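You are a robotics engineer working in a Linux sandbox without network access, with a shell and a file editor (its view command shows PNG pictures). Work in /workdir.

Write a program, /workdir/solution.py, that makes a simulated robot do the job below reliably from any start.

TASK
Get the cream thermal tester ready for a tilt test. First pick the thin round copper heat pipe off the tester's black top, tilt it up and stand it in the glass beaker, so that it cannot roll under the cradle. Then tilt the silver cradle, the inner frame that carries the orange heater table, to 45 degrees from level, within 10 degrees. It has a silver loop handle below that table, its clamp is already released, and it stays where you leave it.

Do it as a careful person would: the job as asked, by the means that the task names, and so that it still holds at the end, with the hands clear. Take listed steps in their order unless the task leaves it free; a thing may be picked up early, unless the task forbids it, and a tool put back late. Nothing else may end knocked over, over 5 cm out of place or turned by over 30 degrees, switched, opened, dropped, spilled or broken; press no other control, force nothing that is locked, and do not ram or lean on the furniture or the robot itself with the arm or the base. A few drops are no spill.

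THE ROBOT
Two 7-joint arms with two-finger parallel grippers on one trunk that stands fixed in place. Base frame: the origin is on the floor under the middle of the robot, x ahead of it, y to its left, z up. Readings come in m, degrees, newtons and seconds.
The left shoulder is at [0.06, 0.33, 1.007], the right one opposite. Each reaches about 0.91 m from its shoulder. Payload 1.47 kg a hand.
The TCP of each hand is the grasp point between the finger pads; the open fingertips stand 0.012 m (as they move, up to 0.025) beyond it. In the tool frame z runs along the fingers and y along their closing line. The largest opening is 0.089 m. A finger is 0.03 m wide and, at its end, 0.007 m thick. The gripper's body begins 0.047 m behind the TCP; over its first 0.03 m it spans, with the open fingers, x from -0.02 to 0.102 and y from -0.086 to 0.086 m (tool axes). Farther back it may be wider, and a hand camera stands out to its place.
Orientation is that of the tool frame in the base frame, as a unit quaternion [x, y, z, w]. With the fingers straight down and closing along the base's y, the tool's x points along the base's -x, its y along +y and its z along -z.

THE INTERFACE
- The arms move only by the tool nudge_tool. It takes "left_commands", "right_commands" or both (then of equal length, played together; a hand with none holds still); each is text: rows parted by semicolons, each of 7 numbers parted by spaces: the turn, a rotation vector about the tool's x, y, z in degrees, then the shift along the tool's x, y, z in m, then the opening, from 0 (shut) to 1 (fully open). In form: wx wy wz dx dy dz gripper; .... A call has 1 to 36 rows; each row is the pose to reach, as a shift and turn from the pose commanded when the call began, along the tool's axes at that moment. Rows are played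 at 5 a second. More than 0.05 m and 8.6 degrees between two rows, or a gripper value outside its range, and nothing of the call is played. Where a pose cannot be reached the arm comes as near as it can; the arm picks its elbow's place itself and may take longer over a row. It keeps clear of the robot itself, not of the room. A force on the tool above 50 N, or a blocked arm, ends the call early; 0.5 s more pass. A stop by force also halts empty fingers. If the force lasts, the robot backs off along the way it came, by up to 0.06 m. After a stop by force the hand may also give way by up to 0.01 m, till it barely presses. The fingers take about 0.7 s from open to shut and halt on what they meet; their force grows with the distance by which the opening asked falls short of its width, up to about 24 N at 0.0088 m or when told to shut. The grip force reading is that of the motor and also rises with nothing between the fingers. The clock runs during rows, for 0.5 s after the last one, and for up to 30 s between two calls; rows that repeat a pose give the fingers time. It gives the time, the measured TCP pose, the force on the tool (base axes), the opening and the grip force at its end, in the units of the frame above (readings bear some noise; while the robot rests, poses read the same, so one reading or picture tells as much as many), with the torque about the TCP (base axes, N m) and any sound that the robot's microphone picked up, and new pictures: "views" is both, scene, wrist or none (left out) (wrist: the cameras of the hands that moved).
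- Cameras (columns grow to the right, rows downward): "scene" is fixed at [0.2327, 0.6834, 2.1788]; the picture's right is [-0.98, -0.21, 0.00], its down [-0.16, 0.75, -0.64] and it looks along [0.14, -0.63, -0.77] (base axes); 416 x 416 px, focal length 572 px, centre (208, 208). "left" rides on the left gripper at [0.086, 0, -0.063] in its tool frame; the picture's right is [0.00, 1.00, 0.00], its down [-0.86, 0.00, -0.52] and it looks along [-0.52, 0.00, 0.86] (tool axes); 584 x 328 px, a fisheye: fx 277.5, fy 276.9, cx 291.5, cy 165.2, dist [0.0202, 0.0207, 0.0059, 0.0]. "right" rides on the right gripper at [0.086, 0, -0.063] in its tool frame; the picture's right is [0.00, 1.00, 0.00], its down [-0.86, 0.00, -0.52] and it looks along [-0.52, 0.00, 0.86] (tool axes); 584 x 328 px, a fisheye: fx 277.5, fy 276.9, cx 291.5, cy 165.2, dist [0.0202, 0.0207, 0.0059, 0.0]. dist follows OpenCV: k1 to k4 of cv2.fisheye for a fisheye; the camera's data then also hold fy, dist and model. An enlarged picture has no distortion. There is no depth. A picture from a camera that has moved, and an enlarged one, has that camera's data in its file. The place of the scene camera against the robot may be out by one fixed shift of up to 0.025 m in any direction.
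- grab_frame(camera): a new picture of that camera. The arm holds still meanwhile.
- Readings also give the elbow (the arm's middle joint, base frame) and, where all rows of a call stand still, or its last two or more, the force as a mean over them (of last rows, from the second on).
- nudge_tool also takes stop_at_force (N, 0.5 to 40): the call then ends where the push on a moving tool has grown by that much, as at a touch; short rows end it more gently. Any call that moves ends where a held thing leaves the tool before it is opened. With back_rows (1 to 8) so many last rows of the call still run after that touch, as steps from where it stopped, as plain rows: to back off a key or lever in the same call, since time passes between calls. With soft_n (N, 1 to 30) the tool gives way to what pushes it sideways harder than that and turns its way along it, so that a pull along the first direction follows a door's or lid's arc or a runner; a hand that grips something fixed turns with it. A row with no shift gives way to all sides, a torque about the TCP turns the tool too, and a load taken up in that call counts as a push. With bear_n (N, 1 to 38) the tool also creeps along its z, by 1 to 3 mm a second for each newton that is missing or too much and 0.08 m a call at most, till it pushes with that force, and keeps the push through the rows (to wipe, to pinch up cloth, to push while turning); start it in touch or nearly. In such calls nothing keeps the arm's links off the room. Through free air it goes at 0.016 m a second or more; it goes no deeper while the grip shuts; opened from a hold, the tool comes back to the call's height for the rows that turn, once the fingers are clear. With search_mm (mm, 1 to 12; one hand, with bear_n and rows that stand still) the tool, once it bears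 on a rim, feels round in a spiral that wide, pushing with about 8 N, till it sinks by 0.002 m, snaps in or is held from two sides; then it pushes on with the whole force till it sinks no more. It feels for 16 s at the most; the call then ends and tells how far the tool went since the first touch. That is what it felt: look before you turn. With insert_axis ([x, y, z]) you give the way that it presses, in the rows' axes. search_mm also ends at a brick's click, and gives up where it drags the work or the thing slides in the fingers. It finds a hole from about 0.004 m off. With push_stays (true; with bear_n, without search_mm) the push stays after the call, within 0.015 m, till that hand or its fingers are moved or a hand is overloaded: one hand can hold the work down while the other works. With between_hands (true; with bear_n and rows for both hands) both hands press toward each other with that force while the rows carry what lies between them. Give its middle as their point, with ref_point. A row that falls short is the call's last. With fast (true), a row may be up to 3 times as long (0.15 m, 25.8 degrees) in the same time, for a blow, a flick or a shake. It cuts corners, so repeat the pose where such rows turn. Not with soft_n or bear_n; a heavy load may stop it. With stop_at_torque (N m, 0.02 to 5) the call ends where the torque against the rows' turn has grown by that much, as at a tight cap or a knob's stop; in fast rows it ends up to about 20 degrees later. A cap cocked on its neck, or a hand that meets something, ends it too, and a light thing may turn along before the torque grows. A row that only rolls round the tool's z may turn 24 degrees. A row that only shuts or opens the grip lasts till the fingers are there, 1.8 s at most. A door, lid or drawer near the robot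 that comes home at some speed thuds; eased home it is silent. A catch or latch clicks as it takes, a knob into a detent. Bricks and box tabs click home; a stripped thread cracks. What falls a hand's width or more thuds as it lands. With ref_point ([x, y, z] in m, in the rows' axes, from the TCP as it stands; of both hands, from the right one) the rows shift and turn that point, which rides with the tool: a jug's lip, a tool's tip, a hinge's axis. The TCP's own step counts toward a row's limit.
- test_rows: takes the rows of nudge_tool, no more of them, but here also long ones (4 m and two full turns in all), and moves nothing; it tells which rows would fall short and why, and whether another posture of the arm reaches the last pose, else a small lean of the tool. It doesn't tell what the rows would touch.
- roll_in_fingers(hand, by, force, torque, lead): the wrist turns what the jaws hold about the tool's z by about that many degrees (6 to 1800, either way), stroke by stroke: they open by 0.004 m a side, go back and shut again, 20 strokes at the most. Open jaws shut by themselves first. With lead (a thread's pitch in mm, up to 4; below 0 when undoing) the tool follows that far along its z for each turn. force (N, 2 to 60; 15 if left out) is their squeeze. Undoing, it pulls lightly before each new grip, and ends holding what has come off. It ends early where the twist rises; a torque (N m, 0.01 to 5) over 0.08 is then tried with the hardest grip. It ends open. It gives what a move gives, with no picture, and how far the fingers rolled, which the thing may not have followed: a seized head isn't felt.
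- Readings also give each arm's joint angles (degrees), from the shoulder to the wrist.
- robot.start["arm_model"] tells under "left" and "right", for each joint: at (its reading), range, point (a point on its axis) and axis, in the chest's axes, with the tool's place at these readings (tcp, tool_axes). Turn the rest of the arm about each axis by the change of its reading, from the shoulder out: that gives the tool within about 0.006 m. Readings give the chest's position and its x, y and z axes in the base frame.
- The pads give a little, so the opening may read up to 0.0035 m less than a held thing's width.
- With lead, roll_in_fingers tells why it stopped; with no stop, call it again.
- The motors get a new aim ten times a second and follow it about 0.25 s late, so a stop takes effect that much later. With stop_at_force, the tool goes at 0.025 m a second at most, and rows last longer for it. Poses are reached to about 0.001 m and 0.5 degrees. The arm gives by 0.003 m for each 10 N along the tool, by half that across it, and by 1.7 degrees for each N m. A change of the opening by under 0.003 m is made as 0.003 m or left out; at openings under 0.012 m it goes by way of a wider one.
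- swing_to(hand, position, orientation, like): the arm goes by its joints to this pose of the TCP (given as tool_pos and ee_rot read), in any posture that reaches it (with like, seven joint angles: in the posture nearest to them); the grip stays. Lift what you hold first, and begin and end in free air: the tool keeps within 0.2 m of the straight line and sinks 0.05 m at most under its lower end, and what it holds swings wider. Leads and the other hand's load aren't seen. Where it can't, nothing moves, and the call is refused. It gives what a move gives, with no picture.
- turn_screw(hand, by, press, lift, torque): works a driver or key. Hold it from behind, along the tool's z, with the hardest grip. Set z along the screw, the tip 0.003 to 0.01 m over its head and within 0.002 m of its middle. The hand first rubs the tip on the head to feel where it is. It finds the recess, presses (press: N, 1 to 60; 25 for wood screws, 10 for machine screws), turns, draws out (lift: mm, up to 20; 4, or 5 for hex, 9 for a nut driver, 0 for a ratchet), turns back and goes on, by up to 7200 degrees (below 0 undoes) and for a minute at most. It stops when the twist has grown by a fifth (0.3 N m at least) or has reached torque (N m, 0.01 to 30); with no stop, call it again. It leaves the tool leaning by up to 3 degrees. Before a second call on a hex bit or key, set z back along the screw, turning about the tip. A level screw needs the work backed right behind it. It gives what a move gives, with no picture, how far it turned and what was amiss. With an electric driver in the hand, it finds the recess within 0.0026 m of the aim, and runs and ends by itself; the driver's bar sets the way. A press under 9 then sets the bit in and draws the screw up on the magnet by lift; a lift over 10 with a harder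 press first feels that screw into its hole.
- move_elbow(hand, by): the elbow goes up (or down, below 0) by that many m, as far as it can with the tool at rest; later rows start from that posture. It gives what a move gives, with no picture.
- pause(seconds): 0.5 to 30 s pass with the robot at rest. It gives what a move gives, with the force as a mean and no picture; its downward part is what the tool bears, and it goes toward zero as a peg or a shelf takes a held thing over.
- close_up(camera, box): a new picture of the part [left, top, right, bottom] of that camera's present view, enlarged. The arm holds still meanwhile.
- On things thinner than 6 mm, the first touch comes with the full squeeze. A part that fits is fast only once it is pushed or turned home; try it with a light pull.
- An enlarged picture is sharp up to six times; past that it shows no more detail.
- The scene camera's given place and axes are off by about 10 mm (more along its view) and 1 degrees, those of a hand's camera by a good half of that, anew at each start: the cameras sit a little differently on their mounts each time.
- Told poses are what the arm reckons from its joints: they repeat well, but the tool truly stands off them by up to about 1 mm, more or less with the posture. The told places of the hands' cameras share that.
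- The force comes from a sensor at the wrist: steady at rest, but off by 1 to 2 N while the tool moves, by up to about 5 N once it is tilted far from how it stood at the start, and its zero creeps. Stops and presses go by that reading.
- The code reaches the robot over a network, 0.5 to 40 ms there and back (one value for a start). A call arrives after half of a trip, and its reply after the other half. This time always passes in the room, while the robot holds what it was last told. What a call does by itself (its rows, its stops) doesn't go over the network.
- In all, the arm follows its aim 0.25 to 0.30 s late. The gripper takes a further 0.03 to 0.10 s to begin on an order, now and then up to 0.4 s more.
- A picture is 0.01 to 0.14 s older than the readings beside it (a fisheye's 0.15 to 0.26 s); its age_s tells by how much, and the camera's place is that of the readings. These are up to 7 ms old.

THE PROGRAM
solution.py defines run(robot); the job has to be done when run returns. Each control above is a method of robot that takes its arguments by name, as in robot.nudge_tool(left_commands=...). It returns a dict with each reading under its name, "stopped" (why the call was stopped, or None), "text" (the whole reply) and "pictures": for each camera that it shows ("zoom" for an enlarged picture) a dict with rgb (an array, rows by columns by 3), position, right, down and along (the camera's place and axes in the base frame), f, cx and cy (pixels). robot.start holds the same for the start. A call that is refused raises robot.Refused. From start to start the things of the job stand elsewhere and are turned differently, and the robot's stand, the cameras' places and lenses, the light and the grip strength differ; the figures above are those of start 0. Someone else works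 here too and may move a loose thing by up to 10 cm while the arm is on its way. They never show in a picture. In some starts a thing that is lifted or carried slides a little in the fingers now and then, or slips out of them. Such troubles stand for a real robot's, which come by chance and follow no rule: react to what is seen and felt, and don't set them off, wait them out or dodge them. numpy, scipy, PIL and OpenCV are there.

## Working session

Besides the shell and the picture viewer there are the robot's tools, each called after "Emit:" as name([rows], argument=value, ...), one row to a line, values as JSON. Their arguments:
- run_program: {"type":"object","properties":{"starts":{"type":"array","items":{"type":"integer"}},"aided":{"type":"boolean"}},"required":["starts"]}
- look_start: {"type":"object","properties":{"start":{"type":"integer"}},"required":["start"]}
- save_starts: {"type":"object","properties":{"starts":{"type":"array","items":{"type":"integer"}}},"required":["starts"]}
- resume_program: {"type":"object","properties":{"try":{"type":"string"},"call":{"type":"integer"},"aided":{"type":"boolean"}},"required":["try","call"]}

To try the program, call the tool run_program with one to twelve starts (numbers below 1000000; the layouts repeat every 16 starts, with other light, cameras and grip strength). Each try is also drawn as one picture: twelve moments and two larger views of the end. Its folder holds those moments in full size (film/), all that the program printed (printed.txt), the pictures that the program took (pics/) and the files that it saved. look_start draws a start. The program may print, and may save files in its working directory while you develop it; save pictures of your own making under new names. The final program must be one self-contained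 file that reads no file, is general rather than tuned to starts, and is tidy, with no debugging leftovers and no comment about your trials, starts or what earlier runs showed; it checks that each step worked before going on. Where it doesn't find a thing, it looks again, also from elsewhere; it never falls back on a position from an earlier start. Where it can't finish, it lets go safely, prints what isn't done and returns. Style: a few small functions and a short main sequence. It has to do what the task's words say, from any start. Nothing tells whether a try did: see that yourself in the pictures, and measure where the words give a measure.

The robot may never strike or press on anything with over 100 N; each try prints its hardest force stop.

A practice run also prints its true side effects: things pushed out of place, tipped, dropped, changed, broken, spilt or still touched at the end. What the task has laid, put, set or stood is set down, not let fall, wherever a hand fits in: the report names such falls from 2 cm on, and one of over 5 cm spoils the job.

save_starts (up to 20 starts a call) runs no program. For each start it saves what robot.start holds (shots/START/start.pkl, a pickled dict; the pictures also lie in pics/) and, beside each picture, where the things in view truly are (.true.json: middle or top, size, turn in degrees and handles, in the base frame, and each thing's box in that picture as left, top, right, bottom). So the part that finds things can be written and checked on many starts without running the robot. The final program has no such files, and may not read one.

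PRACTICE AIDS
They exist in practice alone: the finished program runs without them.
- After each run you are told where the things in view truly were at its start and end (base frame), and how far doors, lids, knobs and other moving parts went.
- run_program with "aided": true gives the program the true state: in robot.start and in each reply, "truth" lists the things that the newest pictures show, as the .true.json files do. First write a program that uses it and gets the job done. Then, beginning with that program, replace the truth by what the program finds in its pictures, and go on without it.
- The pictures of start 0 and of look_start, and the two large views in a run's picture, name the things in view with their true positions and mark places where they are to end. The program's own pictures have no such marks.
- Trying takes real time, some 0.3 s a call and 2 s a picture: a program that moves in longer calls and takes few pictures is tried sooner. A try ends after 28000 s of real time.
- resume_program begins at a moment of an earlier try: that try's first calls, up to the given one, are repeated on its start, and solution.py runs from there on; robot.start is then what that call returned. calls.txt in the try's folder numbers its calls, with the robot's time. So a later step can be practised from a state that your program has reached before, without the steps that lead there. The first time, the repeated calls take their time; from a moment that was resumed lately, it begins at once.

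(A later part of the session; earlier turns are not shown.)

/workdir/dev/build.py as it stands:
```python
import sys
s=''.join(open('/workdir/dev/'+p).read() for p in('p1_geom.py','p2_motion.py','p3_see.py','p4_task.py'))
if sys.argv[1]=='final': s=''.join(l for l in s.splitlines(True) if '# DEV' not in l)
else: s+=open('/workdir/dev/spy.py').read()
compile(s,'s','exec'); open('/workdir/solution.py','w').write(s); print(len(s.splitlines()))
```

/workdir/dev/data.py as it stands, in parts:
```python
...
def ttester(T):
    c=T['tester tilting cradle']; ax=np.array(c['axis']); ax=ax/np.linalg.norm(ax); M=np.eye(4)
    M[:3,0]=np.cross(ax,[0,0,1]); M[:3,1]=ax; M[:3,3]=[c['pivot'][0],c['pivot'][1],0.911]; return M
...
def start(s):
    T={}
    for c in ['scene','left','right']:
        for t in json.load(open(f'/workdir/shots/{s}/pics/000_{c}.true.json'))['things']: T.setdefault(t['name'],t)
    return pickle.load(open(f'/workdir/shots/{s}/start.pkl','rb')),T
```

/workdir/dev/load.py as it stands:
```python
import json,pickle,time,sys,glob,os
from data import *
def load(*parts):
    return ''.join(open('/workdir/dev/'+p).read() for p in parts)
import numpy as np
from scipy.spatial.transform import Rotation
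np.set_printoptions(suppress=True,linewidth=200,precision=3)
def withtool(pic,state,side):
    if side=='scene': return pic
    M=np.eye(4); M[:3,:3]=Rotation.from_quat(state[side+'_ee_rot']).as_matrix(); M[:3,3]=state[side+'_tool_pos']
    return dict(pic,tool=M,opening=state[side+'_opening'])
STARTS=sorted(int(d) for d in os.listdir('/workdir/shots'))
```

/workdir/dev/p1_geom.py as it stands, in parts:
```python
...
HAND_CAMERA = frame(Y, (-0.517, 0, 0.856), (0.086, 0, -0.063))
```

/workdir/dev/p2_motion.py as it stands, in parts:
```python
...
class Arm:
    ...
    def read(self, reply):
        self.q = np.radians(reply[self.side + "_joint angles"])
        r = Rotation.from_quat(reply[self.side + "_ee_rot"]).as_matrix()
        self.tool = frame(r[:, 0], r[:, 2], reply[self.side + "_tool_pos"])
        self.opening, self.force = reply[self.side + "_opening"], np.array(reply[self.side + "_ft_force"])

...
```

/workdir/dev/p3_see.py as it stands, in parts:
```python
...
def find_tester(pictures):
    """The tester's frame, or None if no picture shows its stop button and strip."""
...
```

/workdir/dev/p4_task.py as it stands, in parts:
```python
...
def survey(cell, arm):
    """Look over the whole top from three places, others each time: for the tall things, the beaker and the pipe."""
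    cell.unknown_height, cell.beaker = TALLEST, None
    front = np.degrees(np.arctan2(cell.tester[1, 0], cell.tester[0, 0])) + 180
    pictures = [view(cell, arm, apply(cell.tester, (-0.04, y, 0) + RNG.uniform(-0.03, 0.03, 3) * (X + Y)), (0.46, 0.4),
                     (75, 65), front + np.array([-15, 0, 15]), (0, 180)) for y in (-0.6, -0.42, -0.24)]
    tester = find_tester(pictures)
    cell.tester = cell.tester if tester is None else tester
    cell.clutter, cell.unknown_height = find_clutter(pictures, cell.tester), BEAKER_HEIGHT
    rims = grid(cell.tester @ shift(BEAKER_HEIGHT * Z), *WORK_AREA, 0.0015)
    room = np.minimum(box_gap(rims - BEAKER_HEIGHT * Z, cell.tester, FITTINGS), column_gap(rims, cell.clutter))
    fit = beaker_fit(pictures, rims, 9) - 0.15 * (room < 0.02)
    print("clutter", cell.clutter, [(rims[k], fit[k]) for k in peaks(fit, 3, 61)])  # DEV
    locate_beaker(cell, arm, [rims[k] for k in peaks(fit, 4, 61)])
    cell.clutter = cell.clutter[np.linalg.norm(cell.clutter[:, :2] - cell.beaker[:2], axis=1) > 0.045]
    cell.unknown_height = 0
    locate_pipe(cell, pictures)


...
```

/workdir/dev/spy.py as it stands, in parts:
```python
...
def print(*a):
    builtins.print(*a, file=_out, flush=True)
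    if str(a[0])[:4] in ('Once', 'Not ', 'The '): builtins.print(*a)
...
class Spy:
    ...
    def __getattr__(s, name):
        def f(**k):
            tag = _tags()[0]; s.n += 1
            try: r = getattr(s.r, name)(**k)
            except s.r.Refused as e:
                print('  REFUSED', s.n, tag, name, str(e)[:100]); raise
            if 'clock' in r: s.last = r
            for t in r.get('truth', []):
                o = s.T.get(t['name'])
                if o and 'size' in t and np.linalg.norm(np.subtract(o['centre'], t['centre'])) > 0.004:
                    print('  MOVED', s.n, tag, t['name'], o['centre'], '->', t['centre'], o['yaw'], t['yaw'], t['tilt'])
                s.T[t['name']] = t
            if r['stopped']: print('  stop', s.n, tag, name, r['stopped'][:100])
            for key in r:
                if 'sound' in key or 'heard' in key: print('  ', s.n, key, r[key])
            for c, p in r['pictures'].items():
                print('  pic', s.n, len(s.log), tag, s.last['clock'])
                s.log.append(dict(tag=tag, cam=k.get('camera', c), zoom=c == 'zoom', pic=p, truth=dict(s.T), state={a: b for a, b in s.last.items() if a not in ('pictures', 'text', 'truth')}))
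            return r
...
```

Emit:
run_program(starts=[78,79,80,81,82,83,84,85,86,87,88,89])

```text
start 78: the program ran to its end; ended at 119 s after 65 calls; force stops 0; side effects: none; picture: runs/020_start78/film.png
truly, at the start (base frame, m): round heat pipe middle [0.473, -0.078, 0.916], turned -157.0 degrees; glass beaker middle [0.459, -0.399, 0.959], turned 118.0 degrees; tester tilting cradle middle [0.617, 0.171, 1.227], turned to -0.0 degrees (shut 0.0, open 90.0); tester cold plate ram middle [0.618, 0.161, 1.346], slid to 0.0 (shut 0.0, open 0.093); thermal tester start button middle [0.46, 0.3, 0.913], slid to -0.0 (shut 0.0, open 0.004); thermal tester emergency stop middle [0.46, -0.245, 0.934], slid to 0.0 (shut 0.0, open 0.008); thermal tester stop button middle [0.46, 0.18, 0.913], slid to -0.0 (shut 0.0, open 0.004); lid middle [0.665, -0.305, 1.016], turned -145.0 degrees; alcohol spray bottle trigger middle [0.727, -0.267, 1.115], turned to -0.0 degrees (shut 0.0, open 20.0); grease tub middle [0.665, -0.305, 0.966], turned -145.0 degrees
truly, at the end (base frame, m): round heat pipe middle [0.466, -0.384, 0.987], turned -115.0 degrees; glass beaker middle [0.459, -0.398, 0.959], turned 118.0 degrees; tester tilting cradle middle [0.582, 0.171, 1.245], turned to 43.5 degrees (shut 0.0, open 90.0); tester cold plate ram middle [0.664, 0.161, 1.331], slid to 0.0004 (shut 0.0, open 0.093); tester tilt clamp middle [0.633, 0.352, 1.335], turned to 90.0 degrees (shut 0.0, open 90.0); thermal tester stop button middle [0.46, 0.18, 0.913], slid to -0.0 (shut 0.0, open 0.004); thermal tester start button middle [0.46, 0.3, 0.913], slid to -0.0 (shut 0.0, open 0.004)
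truly, parts that move: tester tilting cradle turns from 0 (shut) to 90 (open) degrees: -0 at the start, -0 to 43.5 on the way, 43.5 at the end; tester cold plate ram slides from 0 (shut) to 93 (open) mm: 0 at the start, 0 to 0.4 on the way, 0.4 at the end; thermal tester start button slides from 0 (shut) to 4 (open) mm: -0 at the start, -0 to -0 on the way, -0 at the end; thermal tester emergency stop slides from 0 (shut) to 8 (open) mm: 0 at the start, 0 to 0 on the way, 0 at the end; thermal tester stop button slides from 0 (shut) to 4 (open) mm: -0 at the start, -0 to -0 on the way, -0 at the end; alcohol spray bottle trigger turns from 0 (shut) to 20 (open) degrees: -0 at the start, -0 to -0 on the way, -0 at the end; tester tilt clamp turns from 0 (shut) to 90 (open) degrees: 90 at the start, 90 to 90 on the way, 90 at the end
Once more, as the pipe lies elsewhere now
The pipe stands in the beaker and the cradle is tilted by 45 degrees.

start 79: the program ran to its end; ended at 167 s after 88 calls; force stops 0; side effects: none; picture: runs/020_start79/film.png
truly, at the start (base frame, m): round heat pipe middle [0.524, -0.004, 0.916], turned -61.0 degrees; glass beaker middle [0.6, -0.549, 0.957], turned 101.0 degrees; tester tilting cradle middle [0.667, 0.121, 1.227], turned to -0.0 degrees (shut 0.0, open 90.0); thermal tester start button middle [0.51, 0.25, 0.913], slid to -0.0 (shut 0.0, open 0.004); thermal tester stop button middle [0.51, 0.13, 0.913], slid to -0.0 (shut 0.0, open 0.004); tester cold plate ram middle [0.668, 0.111, 1.346], slid to 0.0 (shut 0.0, open 0.093)
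truly, at the end (base frame, m): round heat pipe middle [0.61, -0.559, 0.984], turned -61.0 degrees; glass beaker middle [0.6, -0.549, 0.957], turned 101.0 degrees; tester tilting cradle middle [0.63, 0.121, 1.248], turned to 46.8 degrees (shut 0.0, open 90.0); tester cold plate ram middle [0.717, 0.111, 1.328], slid to 0.0003 (shut 0.0, open 0.093); tester tilt clamp middle [0.683, 0.302, 1.335], turned to 90.0 degrees (shut 0.0, open 90.0); thermal tester stop button middle [0.51, 0.13, 0.913], slid to -0.0 (shut 0.0, open 0.004)
truly, parts that move: tester tilting cradle turns from 0 (shut) to 90 (open) degrees: -0 at the start, -0 to 46.8 on the way, 46.8 at the end; thermal tester start button slides from 0 (shut) to 4 (open) mm: -0 at the start, -0 to -0 on the way, -0 at the end; thermal tester stop button slides from 0 (shut) to 4 (open) mm: -0 at the start, -0 to -0 on the way, -0 at the end; tester cold plate ram slides from 0 (shut) to 93 (open) mm: 0 at the start, 0 to 0.3 on the way, 0.3 at the end; thermal tester emergency stop slides from 0 (shut) to 8 (open) mm: 0 at the start, 0 to 0 on the way, 0 at the end; alcohol spray bottle trigger turns from 0 (shut) to 20 (open) degrees: -0 at the start, -0 to -0 on the way, -0 at the end; tester tilt clamp turns from 0 (shut) to 90 (open) degrees: 90 at the start, 90 to 90 on the way, 90 at the end
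Once more, as the pipe is not in sight
The pipe stands in the beaker and the cradle is tilted by 45 degrees.

start 80: the program ran to its end; ended at 110 s after 62 calls; force stops 0; side effects: none; picture: runs/020_start80/film.png
truly, at the start (base frame, m): round heat pipe middle [0.547, -0.115, 0.915], turned -129.0 degrees; glass beaker middle [0.502, -0.405, 0.959], turned -62.0 degrees; tester tilting cradle middle [0.617, 0.221, 1.227], turned to -0.0 degrees (shut 0.0, open 90.0); tester cold plate ram middle [0.618, 0.211, 1.346], slid to 0.0 (shut 0.0, open 0.093); thermal tester start button middle [0.46, 0.35, 0.913], slid to -0.0 (shut 0.0, open 0.004); thermal tester stop button middle [0.46, 0.23, 0.913], slid to -0.0 (shut 0.0, open 0.004); thermal tester emergency stop middle [0.46, -0.195, 0.934], slid to 0.0 (shut 0.0, open 0.008); lid middle [0.665, -0.255, 1.016], turned -145.0 degrees; alcohol spray bottle trigger middle [0.727, -0.217, 1.115], turned to -0.0 degrees (shut 0.0, open 20.0); grease tub middle [0.665, -0.255, 0.966], turned -145.0 degrees
truly, at the end (base frame, m): round heat pipe middle [0.503, -0.422, 0.986], turned -92.0 degrees; glass beaker middle [0.502, -0.406, 0.959], turned -62.0 degrees; tester tilting cradle middle [0.582, 0.221, 1.246], turned to 44.3 degrees (shut 0.0, open 90.0); tester cold plate ram middle [0.665, 0.211, 1.33], slid to 0.0004 (shut 0.0, open 0.093); tester tilt clamp middle [0.633, 0.402, 1.335], turned to 90.0 degrees (shut 0.0, open 90.0); thermal tester stop button middle [0.46, 0.23, 0.913], slid to -0.0 (shut 0.0, open 0.004)
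truly, parts that move: tester tilting cradle turns from 0 (shut) to 90 (open) degrees: -0 at the start, -0 to 44.3 on the way, 44.3 at the end; tester cold plate ram slides from 0 (shut) to 93 (open) mm: 0 at the start, 0 to 0.4 on the way, 0.4 at the end; thermal tester start button slides from 0 (shut) to 4 (open) mm: -0 at the start, -0 to -0 on the way, -0 at the end; thermal tester stop button slides from 0 (shut) to 4 (open) mm: -0 at the start, -0 to -0 on the way, -0 at the end; thermal tester emergency stop slides from 0 (shut) to 8 (open) mm: 0 at the start, 0 to 0 on the way, 0 at the end; alcohol spray bottle trigger turns from 0 (shut) to 20 (open) degrees: -0 at the start, -0 to -0 on the way, -0 at the end; tester tilt clamp turns from 0 (shut) to 90 (open) degrees: 90 at the start, 90 to 90 on the way, 90 at the end
The pipe stands in the beaker and the cradle is tilted by 44 degrees.

start 81: the program ran to its end; ended at 351 s after 189 calls; force stops 0; side effects: none; picture: runs/020_start81/film.png
truly, at the start (base frame, m): round heat pipe middle [0.627, -0.288, 0.914], turned -98.0 degrees; glass beaker middle [0.494, -0.329, 0.959], turned -103.0 degrees; tester tilting cradle middle [0.667, 0.171, 1.227], turned to -0.0 degrees (shut 0.0, open 90.0); tester cold plate ram middle [0.668, 0.161, 1.346], slid to 0.0 (shut 0.0, open 0.093); thermal tester start button middle [0.51, 0.3, 0.913], slid to -0.0 (shut 0.0, open 0.004); thermal tester emergency stop middle [0.51, -0.245, 0.934], slid to 0.0 (shut 0.0, open 0.008); thermal tester stop button middle [0.51, 0.18, 0.913], slid to -0.0 (shut 0.0, open 0.004); lid middle [0.715, -0.305, 1.016], turned -145.0 degrees
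truly, at the end (base frame, m): round heat pipe middle [0.498, -0.315, 0.985], turned -103.0 degrees; glass beaker middle [0.495, -0.329, 0.959], turned -103.0 degrees; tester tilting cradle middle [0.631, 0.171, 1.246], turned to 45.1 degrees (shut 0.0, open 90.0); tester cold plate ram middle [0.715, 0.161, 1.329], slid to 0.0004 (shut 0.0, open 0.093); tester tilt clamp middle [0.683, 0.352, 1.335], turned to 90.0 degrees (shut 0.0, open 90.0); thermal tester stop button middle [0.51, 0.18, 0.913], slid to -0.0 (shut 0.0, open 0.004)
truly, parts that move: tester tilting cradle turns from 0 (shut) to 90 (open) degrees: -0 at the start, -0 to 45.1 on the way, 45.1 at the end; tester cold plate ram slides from 0 (shut) to 93 (open) mm: 0 at the start, 0 to 0.4 on the way, 0.4 at the end; thermal tester start button slides from 0 (shut) to 4 (open) mm: -0 at the start, -0 to -0 on the way, -0 at the end; thermal tester emergency stop slides from 0 (shut) to 8 (open) mm: 0 at the start, 0 to 0 on the way, 0 at the end; thermal tester stop button slides from 0 (shut) to 4 (open) mm: -0 at the start, -0 to -0 on the way, -0 at the end; alcohol spray bottle trigger turns from 0 (shut) to 20 (open) degrees: -0 at the start, -0 to -0 on the way, -0 at the end; tester computer flap turns from 0 (shut) to 100 (open) degrees: 0 at the start, 0 to 0 on the way, 0 at the end; tester tilt clamp turns from 0 (shut) to 90 (open) degrees: 90 at the start, 90 to 90 on the way, 90 at the end
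Once more, as the pipe is not in sight
Once more, as the pipe lies elsewhere now
Once more, as the pipe lies elsewhere now
Once more, as the fingers missed the pipe
Once more, as the fingers missed the pipe
Once more, as the fingers missed the pipe
Once more, as the fingers missed the pipe
Once more, as the pipe lies elsewhere now
Once more, as the fingers missed the pipe
Once more, as the fingers missed the pipe
The pipe stands in the beaker and the cradle is tilted by 45 degrees.

start 82: the program ran to its end; ended at 209 s after 109 calls; force stops 0; side effects: none; picture: runs/020_start82/film.png
truly, at the start (base frame, m): round heat pipe middle [0.46, -0.63, 0.914], turned 142.0 degrees; glass beaker middle [0.381, -0.502, 0.957], turned 178.0 degrees; tester tilting cradle middle [0.592, -0.351, 1.227], turned to -0.0 degrees (shut 0.0, open 90.0); tester cold plate ram middle [0.586, -0.358, 1.346], slid to 0.0 (shut 0.0, open 0.093)
truly, at the end (base frame, m): round heat pipe middle [0.393, -0.495, 0.984], turned -152.0 degrees; glass beaker middle [0.382, -0.501, 0.957], turned 178.0 degrees; tester tilting cradle middle [0.568, -0.326, 1.245], turned to 43.3 degrees (shut 0.0, open 90.0); tester cold plate ram middle [0.619, -0.391, 1.331], slid to 0.0004 (shut 0.0, open 0.093); tester tilt clamp middle [0.732, -0.233, 1.335], turned to 90.0 degrees (shut 0.0, open 90.0); thermal tester stop button middle [0.488, -0.233, 0.913], slid to -0.0 (shut 0.0, open 0.004)
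truly, parts that move: tester tilting cradle turns from 0 (shut) to 90 (open) degrees: -0 at the start, -0 to 43.3 on the way, 43.3 at the end; tester cold plate ram slides from 0 (shut) to 93 (open) mm: 0 at the start, 0 to 0.4 on the way, 0.4 at the end; alcohol spray bottle trigger turns from 0 (shut) to 20 (open) degrees: -0 at the start, -0 to -0 on the way, -0 at the end; thermal tester emergency stop slides from 0 (shut) to 8 (open) mm: 0 at the start, 0 to 0 on the way, 0 at the end; thermal tester stop button slides from 0 (shut) to 4 (open) mm: -0 at the start, -0 to -0 on the way, -0 at the end; tester keyboard drawer slides from 0 (shut) to 270 (open) mm: 0 at the start, 0 to 0 on the way, 0 at the end; thermal tester start button slides from 0 (shut) to 4 (open) mm: -0 at the start, -0 to -0 on the way, -0 at the end; tester tilt clamp turns from 0 (shut) to 90 (open) degrees: 90 at the start, 90 to 90 on the way, 90 at the end
The pipe stands in the beaker and the cradle is tilted by 44 degrees.

start 83: the program ran to its end; ended at 113 s after 58 calls; force stops 8, the hardest at 71 N; side effects: none; picture: runs/020_start83/film.png
truly, at the start (base frame, m): round heat pipe middle [0.52, -0.072, 0.915], turned -125.0 degrees; glass beaker middle [0.569, -0.406, 0.957], turned 17.0 degrees; force stand middle [-2.319, 1.028, 0.975], turned 90.0 degrees; tester tilting cradle middle [0.617, 0.221, 1.227], turned to -0.0 degrees (shut 0.0, open 90.0); tester cold plate ram middle [0.618, 0.211, 1.346], slid to 0.0 (shut 0.0, open 0.093); thermal tester emergency stop middle [0.46, -0.195, 0.934], slid to 0.0 (shut 0.0, open 0.008); lid middle [0.665, -0.255, 1.016], turned -145.0 degrees; alcohol spray bottle trigger middle [0.727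, -0.217, 1.115], turned to -0.0 degrees (shut 0.0, open 20.0); grease tub middle [0.665, -0.255, 0.966], turned -145.0 degrees
truly, at the end (base frame, m): round heat pipe middle [0.579, -0.418, 0.985], turned -61.0 degrees; glass beaker middle [0.57, -0.406, 0.957], turned 17.0 degrees; force stand middle [-2.319, 1.028, 0.975], turned 90.0 degrees; tester tilting cradle middle [0.617, 0.221, 1.227], turned to -0.0 degrees (shut 0.0, open 90.0); tester cold plate ram middle [0.618, 0.211, 1.346], slid to 0.0 (shut 0.0, open 0.093); alcohol spray bottle trigger middle [0.727, -0.217, 1.115], turned to -0.0 degrees (shut 0.0, open 20.0); alcohol spray bottle middle [0.715, -0.185, 1.035], turned 110.0 degrees; thermal tester stop button middle [0.46, 0.23, 0.913], slid to -0.0 (shut 0.0, open 0.004); thermal tester emergency stop middle [0.46, -0.195, 0.934], slid to 0.0 (shut 0.0, open 0.008); lid middle [0.665, -0.255, 1.016], turned -145.0 degrees; grease tub middle [0.665, -0.255, 0.966], turned -145.0 degrees; thermal tester start button middle [0.46, 0.35, 0.913], slid to -0.0 (shut 0.0, open 0.004)
truly, parts that move: tester tilting cradle turns from 0 (shut) to 90 (open) degrees: -0 at the start, -0 to -0 on the way, -0 at the end; tester cold plate ram slides from 0 (shut) to 93 (open) mm: 0 at the start, 0 to 0 on the way, 0 at the end; thermal tester emergency stop slides from 0 (shut) to 8 (open) mm: 0 at the start, 0 to 0 on the way, 0 at the end; alcohol spray bottle trigger turns from 0 (shut) to 20 (open) degrees: -0 at the start, -0 to -0 on the way, -0 at the end; thermal tester stop button slides from 0 (shut) to 4 (open) mm: -0 at the start, -0 to -0 on the way, -0 at the end; thermal tester start button slides from 0 (shut) to 4 (open) mm: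 -0 at the start, -0 to -0 on the way, -0 at the end
Not done: tilting the cradle (the right arm finds no clear way).

start 84: the program ran to its end; ended at 137 s after 71 calls; force stops 0; side effects: none; picture: runs/020_start84/film.png
truly, at the start (base frame, m): round heat pipe middle [0.473, 0.031, 0.916], turned -48.0 degrees; glass beaker middle [0.557, -0.436, 0.957], turned -118.0 degrees; tester tilting cradle middle [0.617, 0.171, 1.227], turned to -0.0 degrees (shut 0.0, open 90.0); thermal tester emergency stop middle [0.46, -0.245, 0.934], slid to 0.0 (shut 0.0, open 0.008); thermal tester start button middle [0.46, 0.3, 0.913], slid to -0.0 (shut 0.0, open 0.004); tester cold plate ram middle [0.618, 0.161, 1.346], slid to 0.0 (shut 0.0, open 0.093); thermal tester stop button middle [0.46, 0.18, 0.913], slid to -0.0 (shut 0.0, open 0.004); lid middle [0.665, -0.305, 1.016], turned -145.0 degrees; alcohol spray bottle trigger middle [0.727, -0.267, 1.115], turned to -0.0 degrees (shut 0.0, open 20.0); grease tub middle [0.665, -0.305, 0.966], turned -145.0 degrees
truly, at the end (base frame, m): round heat pipe middle [0.568, -0.429, 0.984], turned -145.0 degrees; glass beaker middle [0.558, -0.436, 0.957], turned -118.0 degrees; tester tilting cradle middle [0.581, 0.171, 1.246], turned to 44.8 degrees (shut 0.0, open 90.0); tester cold plate ram middle [0.665, 0.161, 1.33], slid to 0.0004 (shut 0.0, open 0.093); tester tilt clamp middle [0.633, 0.352, 1.335], turned to 90.0 degrees (shut 0.0, open 90.0); thermal tester stop button middle [0.46, 0.18, 0.913], slid to -0.0 (shut 0.0, open 0.004); thermal tester start button middle [0.46, 0.3, 0.913], slid to -0.0 (shut 0.0, open 0.004)
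truly, parts that move: tester tilting cradle turns from 0 (shut) to 90 (open) degrees: -0 at the start, -0 to 44.8 on the way, 44.8 at the end; thermal tester emergency stop slides from 0 (shut) to 8 (open) mm: 0 at the start, 0 to 0 on the way, 0 at the end; thermal tester start button slides from 0 (shut) to 4 (open) mm: -0 at the start, -0 to -0 on the way, -0 at the end; tester cold plate ram slides from 0 (shut) to 93 (open) mm: 0 at the start, 0 to 0.4 on the way, 0.4 at the end; thermal tester stop button slides from 0 (shut) to 4 (open) mm: -0 at the start, -0 to -0 on the way, -0 at the end; alcohol spray bottle trigger turns from 0 (shut) to 20 (open) degrees: -0 at the start, -0 to -0 on the way, -0 at the end; tester tilt clamp turns from 0 (shut) to 90 (open) degrees: 90 at the start, 90 to 90 on the way, 90 at the end
The pipe stands in the beaker and the cradle is tilted by 45 degrees.

start 85: the program ran to its end; ended at 182 s after 101 calls; force stops 0; side effects: none; picture: runs/020_start85/film.png
truly, at the start (base frame, m): round heat pipe middle [0.513, -0.331, 0.916], turned -7.0 degrees; glass beaker middle [0.467, -0.108, 0.959], turned -123.0 degrees; tester tilting cradle middle [0.617, 0.171, 1.227], turned to -0.0 degrees (shut 0.0, open 90.0); thermal tester emergency stop middle [0.46, -0.245, 0.934], slid to 0.0 (shut 0.0, open 0.008); thermal tester start button middle [0.46, 0.3, 0.913], slid to -0.0 (shut 0.0, open 0.004); tester cold plate ram middle [0.618, 0.161, 1.346], slid to 0.0 (shut 0.0, open 0.093); thermal tester stop button middle [0.46, 0.18, 0.913], slid to -0.0 (shut 0.0, open 0.004); lid middle [0.665, -0.305, 1.016], turned -145.0 degrees; alcohol spray bottle trigger middle [0.727, -0.267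, 1.115], turned to -0.0 degrees (shut 0.0, open 20.0); grease tub middle [0.665, -0.305, 0.966], turned -145.0 degrees
truly, at the end (base frame, m): round heat pipe middle [0.458, -0.096, 0.986], turned 104.0 degrees; glass beaker middle [0.467, -0.107, 0.959], turned -123.0 degrees; tester tilting cradle middle [0.58, 0.171, 1.248], turned to 47.1 degrees (shut 0.0, open 90.0); tester cold plate ram middle [0.667, 0.161, 1.328], slid to 0.0004 (shut 0.0, open 0.093); tester tilt clamp middle [0.633, 0.352, 1.335], turned to 90.0 degrees (shut 0.0, open 90.0); thermal tester stop button middle [0.46, 0.18, 0.913], slid to -0.0 (shut 0.0, open 0.004)
truly, parts that move: tester tilting cradle turns from 0 (shut) to 90 (open) degrees: -0 at the start, -0 to 47.1 on the way, 47.1 at the end; thermal tester emergency stop slides from 0 (shut) to 8 (open) mm: 0 at the start, 0 to 0 on the way, 0 at the end; thermal tester start button slides from 0 (shut) to 4 (open) mm: -0 at the start, -0 to -0 on the way, -0 at the end; tester cold plate ram slides from 0 (shut) to 93 (open) mm: 0 at the start, 0 to 0.4 on the way, 0.4 at the end; thermal tester stop button slides from 0 (shut) to 4 (open) mm: -0 at the start, -0 to -0 on the way, -0 at the end; alcohol spray bottle trigger turns from 0 (shut) to 20 (open) degrees: -0 at the start, -0 to -0 on the way, -0 at the end; tester computer flap turns from 0 (shut) to 100 (open) degrees: 0 at the start, 0 to 0 on the way, 0 at the end; tester tilt clamp turns from 0 (shut) to 90 (open) degrees: 90 at the start, 90 to 90 on the way, 90 at the end
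Once more, as the pipe lies elsewhere now
Once more, as the pipe left the fingers
The pipe stands in the beaker and the cradle is tilted by 46 degrees.

start 86: the program ran to its end; ended at 112 s after 61 calls; force stops 0; side effects: none; picture: runs/020_start86/film.png
truly, at the start (base frame, m): round heat pipe middle [0.592, -0.166, 0.915], turned -45.0 degrees; glass beaker middle [0.656, -0.529, 0.957], turned -147.0 degrees; tester tilting cradle middle [0.667, 0.171, 1.227], turned to -0.0 degrees (shut 0.0, open 90.0); tester cold plate ram middle [0.668, 0.161, 1.346], slid to 0.0 (shut 0.0, open 0.093); thermal tester start button middle [0.51, 0.3, 0.913], slid to -0.0 (shut 0.0, open 0.004); thermal tester emergency stop middle [0.51, -0.245, 0.934], slid to 0.0 (shut 0.0, open 0.008); thermal tester stop button middle [0.51, 0.18, 0.913], slid to -0.0 (shut 0.0, open 0.004); lid middle [0.715, -0.305, 1.016], turned -145.0 degrees
truly, at the end (base frame, m): round heat pipe middle [0.662, -0.543, 0.985], turned 114.0 degrees; glass beaker middle [0.657, -0.529, 0.957], turned -147.0 degrees; tester tilting cradle middle [0.631, 0.171, 1.247], turned to 46.2 degrees (shut 0.0, open 90.0); tester cold plate ram middle [0.716, 0.161, 1.328], slid to 0.0004 (shut 0.0, open 0.093); tester tilt clamp middle [0.683, 0.352, 1.335], turned to 90.0 degrees (shut 0.0, open 90.0); thermal tester stop button middle [0.51, 0.18, 0.913], slid to -0.0 (shut 0.0, open 0.004)
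truly, parts that move: tester tilting cradle turns from 0 (shut) to 90 (open) degrees: -0 at the start, -0 to 46.2 on the way, 46.2 at the end; tester cold plate ram slides from 0 (shut) to 93 (open) mm: 0 at the start, 0 to 0.4 on the way, 0.4 at the end; thermal tester start button slides from 0 (shut) to 4 (open) mm: -0 at the start, -0 to -0 on the way, -0 at the end; thermal tester emergency stop slides from 0 (shut) to 8 (open) mm: 0 at the start, 0 to 0 on the way, 0 at the end; thermal tester stop button slides from 0 (shut) to 4 (open) mm: -0 at the start, -0 to -0 on the way, -0 at the end; alcohol spray bottle trigger turns from 0 (shut) to 20 (open) degrees: -0 at the start, -0 to -0 on the way, -0 at the end; tester tilt clamp turns from 0 (shut) to 90 (open) degrees: 90 at the start, 90 to 90 on the way, 90 at the end
The pipe stands in the beaker and the cradle is tilted by 46 degrees.

start 87: the program ran to its end; ended at 184 s after 106 calls; force stops 0; side effects: none; picture: runs/020_start87/film.png
truly, at the start (base frame, m): round heat pipe middle [0.453, -0.027, 0.916], turned 72.0 degrees; glass beaker middle [0.466, -0.37, 0.959], turned -147.0 degrees; tester tilting cradle middle [0.617, 0.121, 1.227], turned to -0.0 degrees (shut 0.0, open 90.0); tester cold plate ram middle [0.618, 0.111, 1.346], slid to 0.0 (shut 0.0, open 0.093); thermal tester start button middle [0.46, 0.25, 0.913], slid to -0.0 (shut 0.0, open 0.004); thermal tester stop button middle [0.46, 0.13, 0.913], slid to -0.0 (shut 0.0, open 0.004)
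truly, at the end (base frame, m): round heat pipe middle [0.463, -0.356, 0.986], turned -103.0 degrees; glass beaker middle [0.466, -0.37, 0.959], turned -147.0 degrees; tester tilting cradle middle [0.582, 0.121, 1.246], turned to 43.9 degrees (shut 0.0, open 90.0); tester cold plate ram middle [0.664, 0.111, 1.33], slid to 0.0004 (shut 0.0, open 0.093); tester tilt clamp middle [0.633, 0.302, 1.335], turned to 90.0 degrees (shut 0.0, open 90.0); thermal tester stop button middle [0.46, 0.13, 0.913], slid to -0.0 (shut 0.0, open 0.004)
truly, parts that move: tester tilting cradle turns from 0 (shut) to 90 (open) degrees: -0 at the start, -0 to 43.9 on the way, 43.9 at the end; tester cold plate ram slides from 0 (shut) to 93 (open) mm: 0 at the start, 0 to 0.4 on the way, 0.4 at the end; thermal tester start button slides from 0 (shut) to 4 (open) mm: -0 at the start, -0 to -0 on the way, -0 at the end; thermal tester stop button slides from 0 (shut) to 4 (open) mm: -0 at the start, -0 to -0 on the way, -0 at the end; alcohol spray bottle trigger turns from 0 (shut) to 20 (open) degrees: -0 at the start, -0 to -0 on the way, -0 at the end; thermal tester emergency stop slides from 0 (shut) to 8 (open) mm: 0 at the start, 0 to 0 on the way, 0 at the end; tester tilt clamp turns from 0 (shut) to 90 (open) degrees: 90 at the start, 90 to 90 on the way, 90 at the end
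Once more, as the pipe left the fingers
Once more, as the pipe lies elsewhere now
Once more, as the pipe lies elsewhere now
The pipe stands in the beaker and the cradle is tilted by 46 degrees.

start 88: the program ran to its end; ended at 168 s after 93 calls; force stops 0; side effects: none; picture: runs/020_start88/film.png
truly, at the start (base frame, m): round heat pipe middle [0.373, -0.564, 0.914], turned -36.0 degrees; glass beaker middle [0.093, -0.643, 0.959], turned -3.0 degrees; tester tilting cradle middle [0.522, -0.351, 1.227], turned to -0.0 degrees (shut 0.0, open 90.0); tester cold plate ram middle [0.516, -0.358, 1.346], slid to 0.0 (shut 0.0, open 0.093)
truly, at the end (base frame, m): round heat pipe middle [0.109, -0.641, 0.985], turned -162.0 degrees; glass beaker middle [0.093, -0.643, 0.959], turned -3.0 degrees; tester tilting cradle middle [0.497, -0.326, 1.245], turned to 43.2 degrees (shut 0.0, open 90.0); tester cold plate ram middle [0.548, -0.391, 1.331], slid to 0.0004 (shut 0.0, open 0.093); tester tilt clamp middle [0.661, -0.233, 1.335], turned to 90.0 degrees (shut 0.0, open 90.0); thermal tester stop button middle [0.417, -0.233, 0.913], slid to -0.0 (shut 0.0, open 0.004)
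truly, parts that move: tester tilting cradle turns from 0 (shut) to 90 (open) degrees: -0 at the start, -0 to 43.2 on the way, 43.2 at the end; tester cold plate ram slides from 0 (shut) to 93 (open) mm: 0 at the start, 0 to 0.4 on the way, 0.4 at the end; alcohol spray bottle trigger turns from 0 (shut) to 20 (open) degrees: -0 at the start, -0 to -0 on the way, -0 at the end; tester tilt clamp turns from 0 (shut) to 90 (open) degrees: 90 at the start, 90 to 90 on the way, 90 at the end; thermal tester emergency stop slides from 0 (shut) to 8 (open) mm: 0 at the start, 0 to 0 on the way, 0 at the end; thermal tester stop button slides from 0 (shut) to 4 (open) mm: -0 at the start, -0 to -0 on the way, -0 at the end; thermal tester start button slides from 0 (shut) to 4 (open) mm: -0 at the start, -0 to -0 on the way, -0 at the end
Once more, as the pipe lies elsewhere now
The pipe stands in the beaker and the cradle is tilted by 46 degrees.

start 89: the program ran to its end; ended at 113 s after 62 calls; force stops 0; side effects: none; picture: runs/020_start89/film.png
truly, at the start (base frame, m): round heat pipe middle [0.468, -0.111, 0.916], turned -108.0 degrees; glass beaker middle [0.673, -0.151, 0.957], turned 53.0 degrees; tester tilting cradle middle [0.617, 0.121, 1.227], turned to -0.0 degrees (shut 0.0, open 90.0); thermal tester emergency stop middle [0.46, -0.295, 0.934], slid to 0.0 (shut 0.0, open 0.008); thermal tester start button middle [0.46, 0.25, 0.913], slid to -0.0 (shut 0.0, open 0.004); tester cold plate ram middle [0.618, 0.111, 1.346], slid to 0.0 (shut 0.0, open 0.093); thermal tester stop button middle [0.46, 0.13, 0.913], slid to -0.0 (shut 0.0, open 0.004); lid middle [0.665, -0.355, 1.016], turned -145.0 degrees; alcohol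 spray bottle trigger middle [0.727, -0.317, 1.115], turned to -0.0 degrees (shut 0.0, open 20.0); grease tub middle [0.665, -0.355, 0.966], turned -145.0 degrees
truly, at the end (base frame, m): round heat pipe middle [0.689, -0.143, 0.984], turned 14.0 degrees; glass beaker middle [0.674, -0.151, 0.957], turned 53.0 degrees; tester tilting cradle middle [0.583, 0.121, 1.245], turned to 42.8 degrees (shut 0.0, open 90.0); tester cold plate ram middle [0.663, 0.111, 1.331], slid to 0.0004 (shut 0.0, open 0.093); tester tilt clamp middle [0.633, 0.302, 1.335], turned to 90.0 degrees (shut 0.0, open 90.0); thermal tester stop button middle [0.46, 0.13, 0.913], slid to -0.0 (shut 0.0, open 0.004)
truly, parts that move: tester tilting cradle turns from 0 (shut) to 90 (open) degrees: -0 at the start, -0 to 42.9 on the way, 42.8 at the end; thermal tester emergency stop slides from 0 (shut) to 8 (open) mm: 0 at the start, 0 to 0 on the way, 0 at the end; thermal tester start button slides from 0 (shut) to 4 (open) mm: -0 at the start, -0 to -0 on the way, -0 at the end; tester cold plate ram slides from 0 (shut) to 93 (open) mm: 0 at the start, 0 to 0.4 on the way, 0.4 at the end; thermal tester stop button slides from 0 (shut) to 4 (open) mm: -0 at the start, -0 to -0 on the way, -0 at the end; alcohol spray bottle trigger turns from 0 (shut) to 20 (open) degrees: -0 at the start, -0 to -0 on the way, -0 at the end; tester tilt clamp turns from 0 (shut) to 90 (open) degrees: 90 at the start, 90 to 90 on the way, 90 at the end
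The pipe stands in the beaker and the cradle is tilted by 45 degrees.
```

```bash
cd /workdir/runs; cp ../solution.py ../dev/old/final_v20.py; tail -24 020_start83/calls.txt | tr '\n' ';'; echo; ls 020_start83/pics | tr '\n' ' '; ls 020_start83/film | tr '\n' ' '
```

```text
35 62.0 s swing_to;36 63.4 s swing_to;37 68.1 s nudge_tool;38 73.0 s nudge_tool;39 74.4 s nudge_tool;40 76.0 s nudge_tool;41 78.0 s swing_to;42 78.1 s grab_frame;43 80.7 s swing_to;44 81.9 s swing_to;45 82.0 s grab_frame;46 86.2 s swing_to;47 88.8 s swing_to;48 90.3 s swing_to;49 93.4 s swing_to;50 95.7 s swing_to;51 97.9 s swing_to;52 100.2 s swing_to;53 102.6 s swing_to;54 105.1 s swing_to;55 107.5 s swing_to;56 109.8 s swing_to;57 111.0 s nudge_tool;58 113.4 s nudge_tool;
000_left.json 000_left.png 000_right.json 000_right.png 000_scene.json 000_scene.png 010_right.json 010_right.png 012_right.json 012_right.png 015_right.json 015_right.png 018_right.json 018_right.png 023_right.json 023_right.png 026_right.json 026_right.png 037_right.json 037_right.png 041_right.json 041_right.png 054_right.json 054_right.png 058_right.json 058_right.png 00_0s.png 01_12s.png 02_19s.png 03_30s.png 04_43s.png 05_55s.png 06_61s.png 07_74s.png 08_86s.png 09_100s.png 10_107s.png 11_113s.png 
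```

View /workdir/runs/020_start83/film.png

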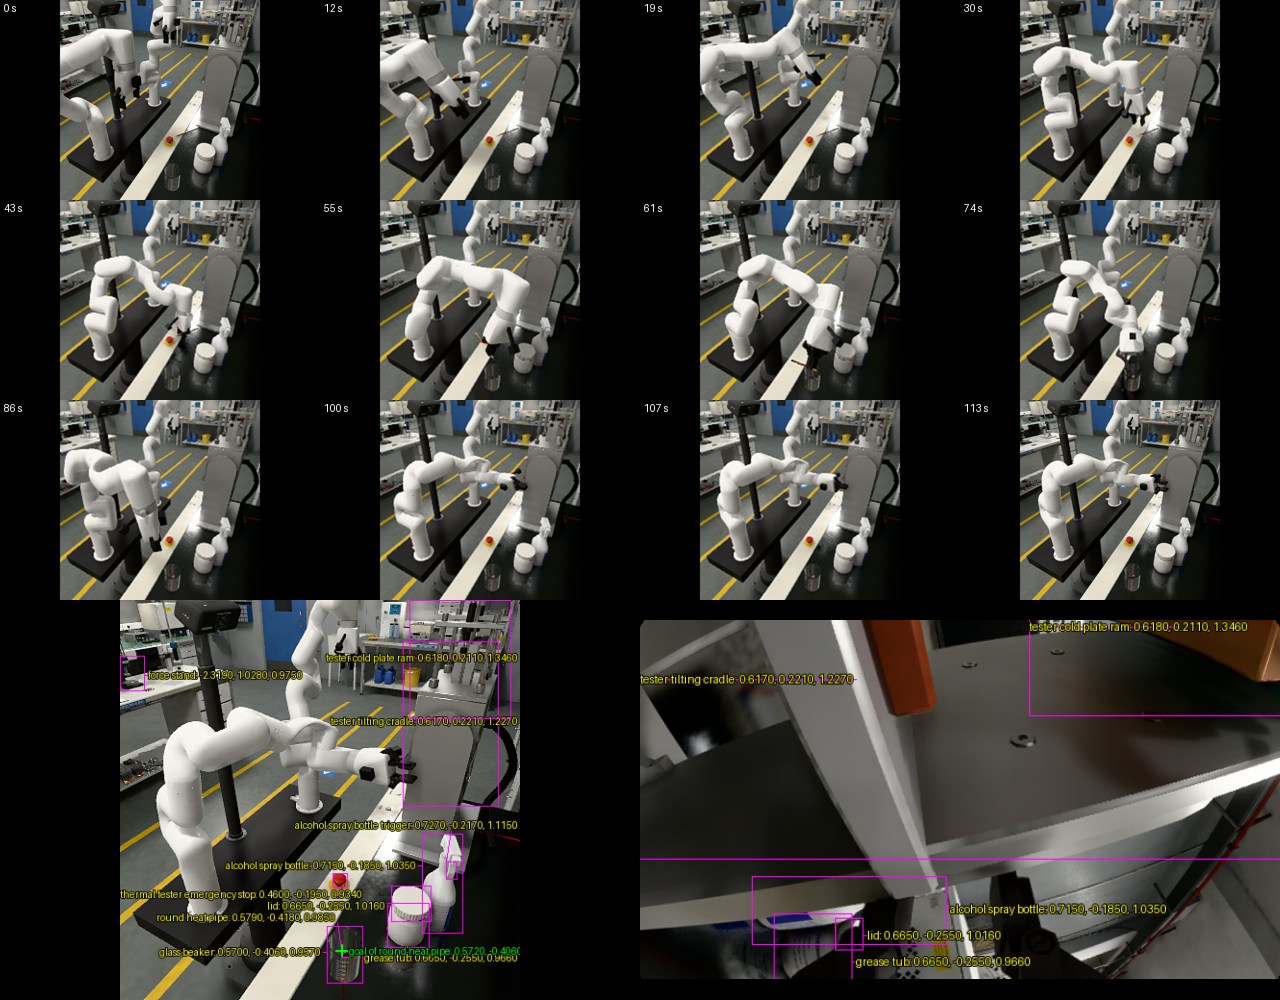

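```bash
cd /workdir/dev; python3 - <<'E'
def sub(f,a,b):
    s=open(f).read(); assert s.count(a)==1,(f,a,s.count(a)); open(f,'w').write(s.replace(a,b))
sub('spy.py',"            if 'clock' in r: s.last = r\n","""            if name == 'swing_to':
                h = k['hand']; d = np.abs(np.subtract(r[h + '_joint angles'], k['like'])).max()
                print('  swing', s.n, tag, h, np.round(k['position'], 3), np.round(k['like']), 'off %.1f' % d, 'dt %.1f' % (r['clock'] - s.last['clock']), *([np.round(r[h + '_tool_pos'], 3), np.round(r[h + '_joint angles']), r[h + '_ft_force']] if d > 8 or r['stopped'] else []))
            if 'clock' in r: s.last = r
""")
sub('p4_task.py',"    cell.tester = cell.tester if tester is None else tester\n    cell.clutter,","    cell.tester = cell.tester if tester is None else tester\n    print('tester', tester is None, cell.tester[:2, 3], np.degrees(cell.tester[1, 0]))  # DEV\n    cell.clutter,")
E
python3 build.py dev
```

```text
940
```

Emit:
run_program(starts=[83,81], aided=true)

```text
start 83: the program ran to its end; ended at 109 s after 59 calls; force stops 0; side effects: none; picture: runs/021_start83/film.png
truly, at the start (base frame, m): round heat pipe middle [0.52, -0.072, 0.915], turned -125.0 degrees; glass beaker middle [0.569, -0.406, 0.957], turned 17.0 degrees; force stand middle [-2.319, 1.028, 0.975], turned 90.0 degrees; tester tilting cradle middle [0.617, 0.221, 1.227], turned to -0.0 degrees (shut 0.0, open 90.0); tester cold plate ram middle [0.618, 0.211, 1.346], slid to 0.0 (shut 0.0, open 0.093); thermal tester emergency stop middle [0.46, -0.195, 0.934], slid to 0.0 (shut 0.0, open 0.008); lid middle [0.665, -0.255, 1.016], turned -145.0 degrees; alcohol spray bottle trigger middle [0.727,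 -0.217, 1.115], turned to -0.0 degrees (shut 0.0, open 20.0); grease tub middle [0.665, -0.255, 0.966], turned -145.0 degrees
truly, at the end (base frame, m): round heat pipe middle [0.582, -0.416, 0.984], turned -61.0 degrees; glass beaker middle [0.57, -0.406, 0.957], turned 17.0 degrees; force stand middle [-2.319, 1.028, 0.975], turned 90.0 degrees; tester tilting cradle middle [0.582, 0.221, 1.246], turned to 43.8 degrees (shut 0.0, open 90.0); tester cold plate ram middle [0.664, 0.211, 1.33], slid to 0.0004 (shut 0.0, open 0.093); tester tilt clamp middle [0.633, 0.402, 1.335], turned to 90.0 degrees (shut 0.0, open 90.0); thermal tester stop button middle [0.46, 0.23, 0.913], slid to -0.0 (shut 0.0, open 0.004)
truly, parts that move: tester tilting cradle turns from 0 (shut) to 90 (open) degrees: -0 at the start, -0 to 43.9 on the way, 43.8 at the end; tester cold plate ram slides from 0 (shut) to 93 (open) mm: 0 at the start, 0 to 0.4 on the way, 0.4 at the end; thermal tester emergency stop slides from 0 (shut) to 8 (open) mm: 0 at the start, 0 to 0 on the way, 0 at the end; alcohol spray bottle trigger turns from 0 (shut) to 20 (open) degrees: -0 at the start, -0 to -0 on the way, -0 at the end; thermal tester stop button slides from 0 (shut) to 4 (open) mm: -0 at the start, -0 to -0 on the way, -0 at the end; thermal tester start button slides from 0 (shut) to 4 (open) mm: -0 at the start, -0 to -0 on the way, -0 at the end; tester tilt clamp turns from 0 (shut) to 90 (open) degrees: 90 at the start, 90 to 90 on the way, 90 at the end
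The pipe stands in the beaker and the cradle is tilted by 45 degrees.

start 81: the program ran to its end; ended at 133 s after 71 calls; force stops 0; side effects: none; picture: runs/021_start81/film.png
truly, at the start (base frame, m): round heat pipe middle [0.627, -0.288, 0.914], turned -98.0 degrees; glass beaker middle [0.494, -0.329, 0.959], turned -103.0 degrees; tester tilting cradle middle [0.667, 0.171, 1.227], turned to -0.0 degrees (shut 0.0, open 90.0); tester cold plate ram middle [0.668, 0.161, 1.346], slid to 0.0 (shut 0.0, open 0.093); thermal tester start button middle [0.51, 0.3, 0.913], slid to -0.0 (shut 0.0, open 0.004); thermal tester emergency stop middle [0.51, -0.245, 0.934], slid to 0.0 (shut 0.0, open 0.008); thermal tester stop button middle [0.51, 0.18, 0.913], slid to -0.0 (shut 0.0, open 0.004); lid middle [0.715, -0.305, 1.016], turned -145.0 degrees
truly, at the end (base frame, m): round heat pipe middle [0.498, -0.314, 0.985], turned 77.0 degrees; glass beaker middle [0.495, -0.328, 0.959], turned -103.0 degrees; tester tilting cradle middle [0.632, 0.171, 1.246], turned to 43.7 degrees (shut 0.0, open 90.0); tester cold plate ram middle [0.714, 0.161, 1.33], slid to 0.0004 (shut 0.0, open 0.093); tester tilt clamp middle [0.683, 0.352, 1.335], turned to 90.0 degrees (shut 0.0, open 90.0); thermal tester stop button middle [0.51, 0.18, 0.913], slid to -0.0 (shut 0.0, open 0.004)
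truly, parts that move: tester tilting cradle turns from 0 (shut) to 90 (open) degrees: -0 at the start, -0 to 43.7 on the way, 43.7 at the end; tester cold plate ram slides from 0 (shut) to 93 (open) mm: 0 at the start, 0 to 0.4 on the way, 0.4 at the end; thermal tester start button slides from 0 (shut) to 4 (open) mm: -0 at the start, -0 to -0 on the way, -0 at the end; thermal tester emergency stop slides from 0 (shut) to 8 (open) mm: 0 at the start, 0 to 0 on the way, 0 at the end; thermal tester stop button slides from 0 (shut) to 4 (open) mm: -0 at the start, -0 to -0 on the way, -0 at the end; alcohol spray bottle trigger turns from 0 (shut) to 20 (open) degrees: -0 at the start, -0 to -0 on the way, -0 at the end; tester computer flap turns from 0 (shut) to 100 (open) degrees: 0 at the start, 0 to 0 on the way, 0 at the end; tester tilt clamp turns from 0 (shut) to 90 (open) degrees: 90 at the start, 90 to 90 on the way, 90 at the end
The pipe stands in the beaker and the cradle is tilted by 44 degrees.
```

```bash
cd /workdir/dev; cat > fin.py <<'E'
from load import *
import cv2
exec(load('p1_geom.py','p2_motion.py','p3_see.py'))
def pics(run):
    out={}
    for f in sorted(glob.glob(f'/workdir/runs/{run}/pics/*_right.json')+glob.glob(f'/workdir/runs/{run}/pics/*_left.json')):
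        j=json.load(open(f)); p={k:(np.array(v) if isinstance(v,list) else v) for k,v in j.items()}
        p['rgb']=cv2.imread(f[:-4]+'png')[...,::-1]
        out[os.path.basename(f)[:-5]]=p
    return out
E
python3 - <<'E'
from fin import *
P=pics('020_start83'); print({k:v for k,v in P['010_right'].items() if k!='rgb'})
E
grep "^tester\|swing" ../runs/021_start83/trace.txt | tail -12 | cut -c1-160;  grep -h "^tester" ../runs/021*/trace.txt
```

```text
{'position': array([ 0.475, -0.451,  1.354]), 'right': array([ 0.267, -0.964, -0.003]), 'down': array([-0.957, -0.265, -0.116]), 'along': array([ 0.111,  0.034, -0.993]), 'f': 277.5, 'cx': 291.5, 'cy': 165.2, 'fy': 276.9, 'dist': array([0.02 , 0.021, 0.006, 0.   ]), 'model': 'fisheye', 'age_s': 0.228}
  swing 31 lower_into_beaker right [ 0.569 -0.45   1.176] [-92. -36.  79. 104. -24.  63.  78.] off 0.9 dt 1.3
  swing 32 lower_into_beaker right [ 0.582 -0.417  1.171] [-72. -37.  65. 123. -42.  38.  87.] off 0.2 dt 1.2
  swing 37 pipe_stands right [ 0.496 -0.268  1.109] [-45. -37.  62. 126. -27.  60.  88.] off 0.2 dt 1.9
  swing 39 pipe_stands right [ 0.51  -0.349  1.129] [-55. -23.  53. 109.  -6.  74. 108.] off 1.4 dt 2.4
  swing 40 pipe_stands right [ 0.517 -0.432  1.171] [-66.  -9.  44.  93.  16.  87. 128.] off 3.8 dt 1.2
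  swing 42 park left [0.06  0.71  1.307] [  43.  -39.  -53.   48.  -58.  143. -145.] off 0.4 dt 3.3
  swing 43 tilt_cradle right [ 0.516 -0.302  1.131] [-47.  -5.  53.  94.  -7.  89. 110.] off 1.9 dt 2.5
  swing 44 tilt_cradle right [ 0.495 -0.173  1.128] [-31.  -1.  65.  95. -28.  92.  91.] off 3.3 dt 1.2
  swing 45 tilt_cradle right [ 0.504 -0.1    1.148] [-17.  -0.  68. 103. -56.  87.  76.] off 8.4 dt 1.4 [ 0.504 -0.1    1.148] [-25.  -0.  76. 103. -56.  87.  7
  swing 46 tilt_cradle right [0.463 0.034 1.184] [ -2.   1.  70. 111. -84.  83.  62.] off 2.5 dt 1.3
  swing 47 tilt_cradle right [0.327 0.186 1.207] [  12.    2.   73.  119. -111.   79.   47.] off 1.1 dt 1.5
  swing 48 tilt_cradle right [0.42  0.192 1.138] [   7.   17.   71.  115. -118.   73.   31.] off 4.0 dt 1.9
tester False [0.6729 0.1668] 0.29999862922349
tester False [0.6158 0.2083] 0.44999537363720593
```

```bash
cd /workdir/dev; python3 - <<'E'
from fin import *
P=pics('020_start83')
def tooled(p,op=0.0356):
    cam=np.eye(4); cam[:3,:3]=np.c_[p['right'],p['down'],p['along']]; cam[:3,3]=p['position']
    return dict(p,tool=cam@np.linalg.inv(HAND_CAMERA),opening=op)
t=find_tester([tooled(P[k]) for k in('010_right','012_right','015_right')]); print(t[:2,3],np.degrees(t[1,0]), ttester(start(3)[1])[:2,3])
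E
cat > ../solution.py <<'E'
import numpy as np
def run(robot):
    s=robot.start
    print(s['right_tool_pos'], s['right_ee_rot'], s['right_joint angles'], s['right_ft_force'], s['left_joint angles'], s['stopped'])
E
```

```text
[0.616 0.209] 0.44999537363720593 [0.622 0.21 ]
```

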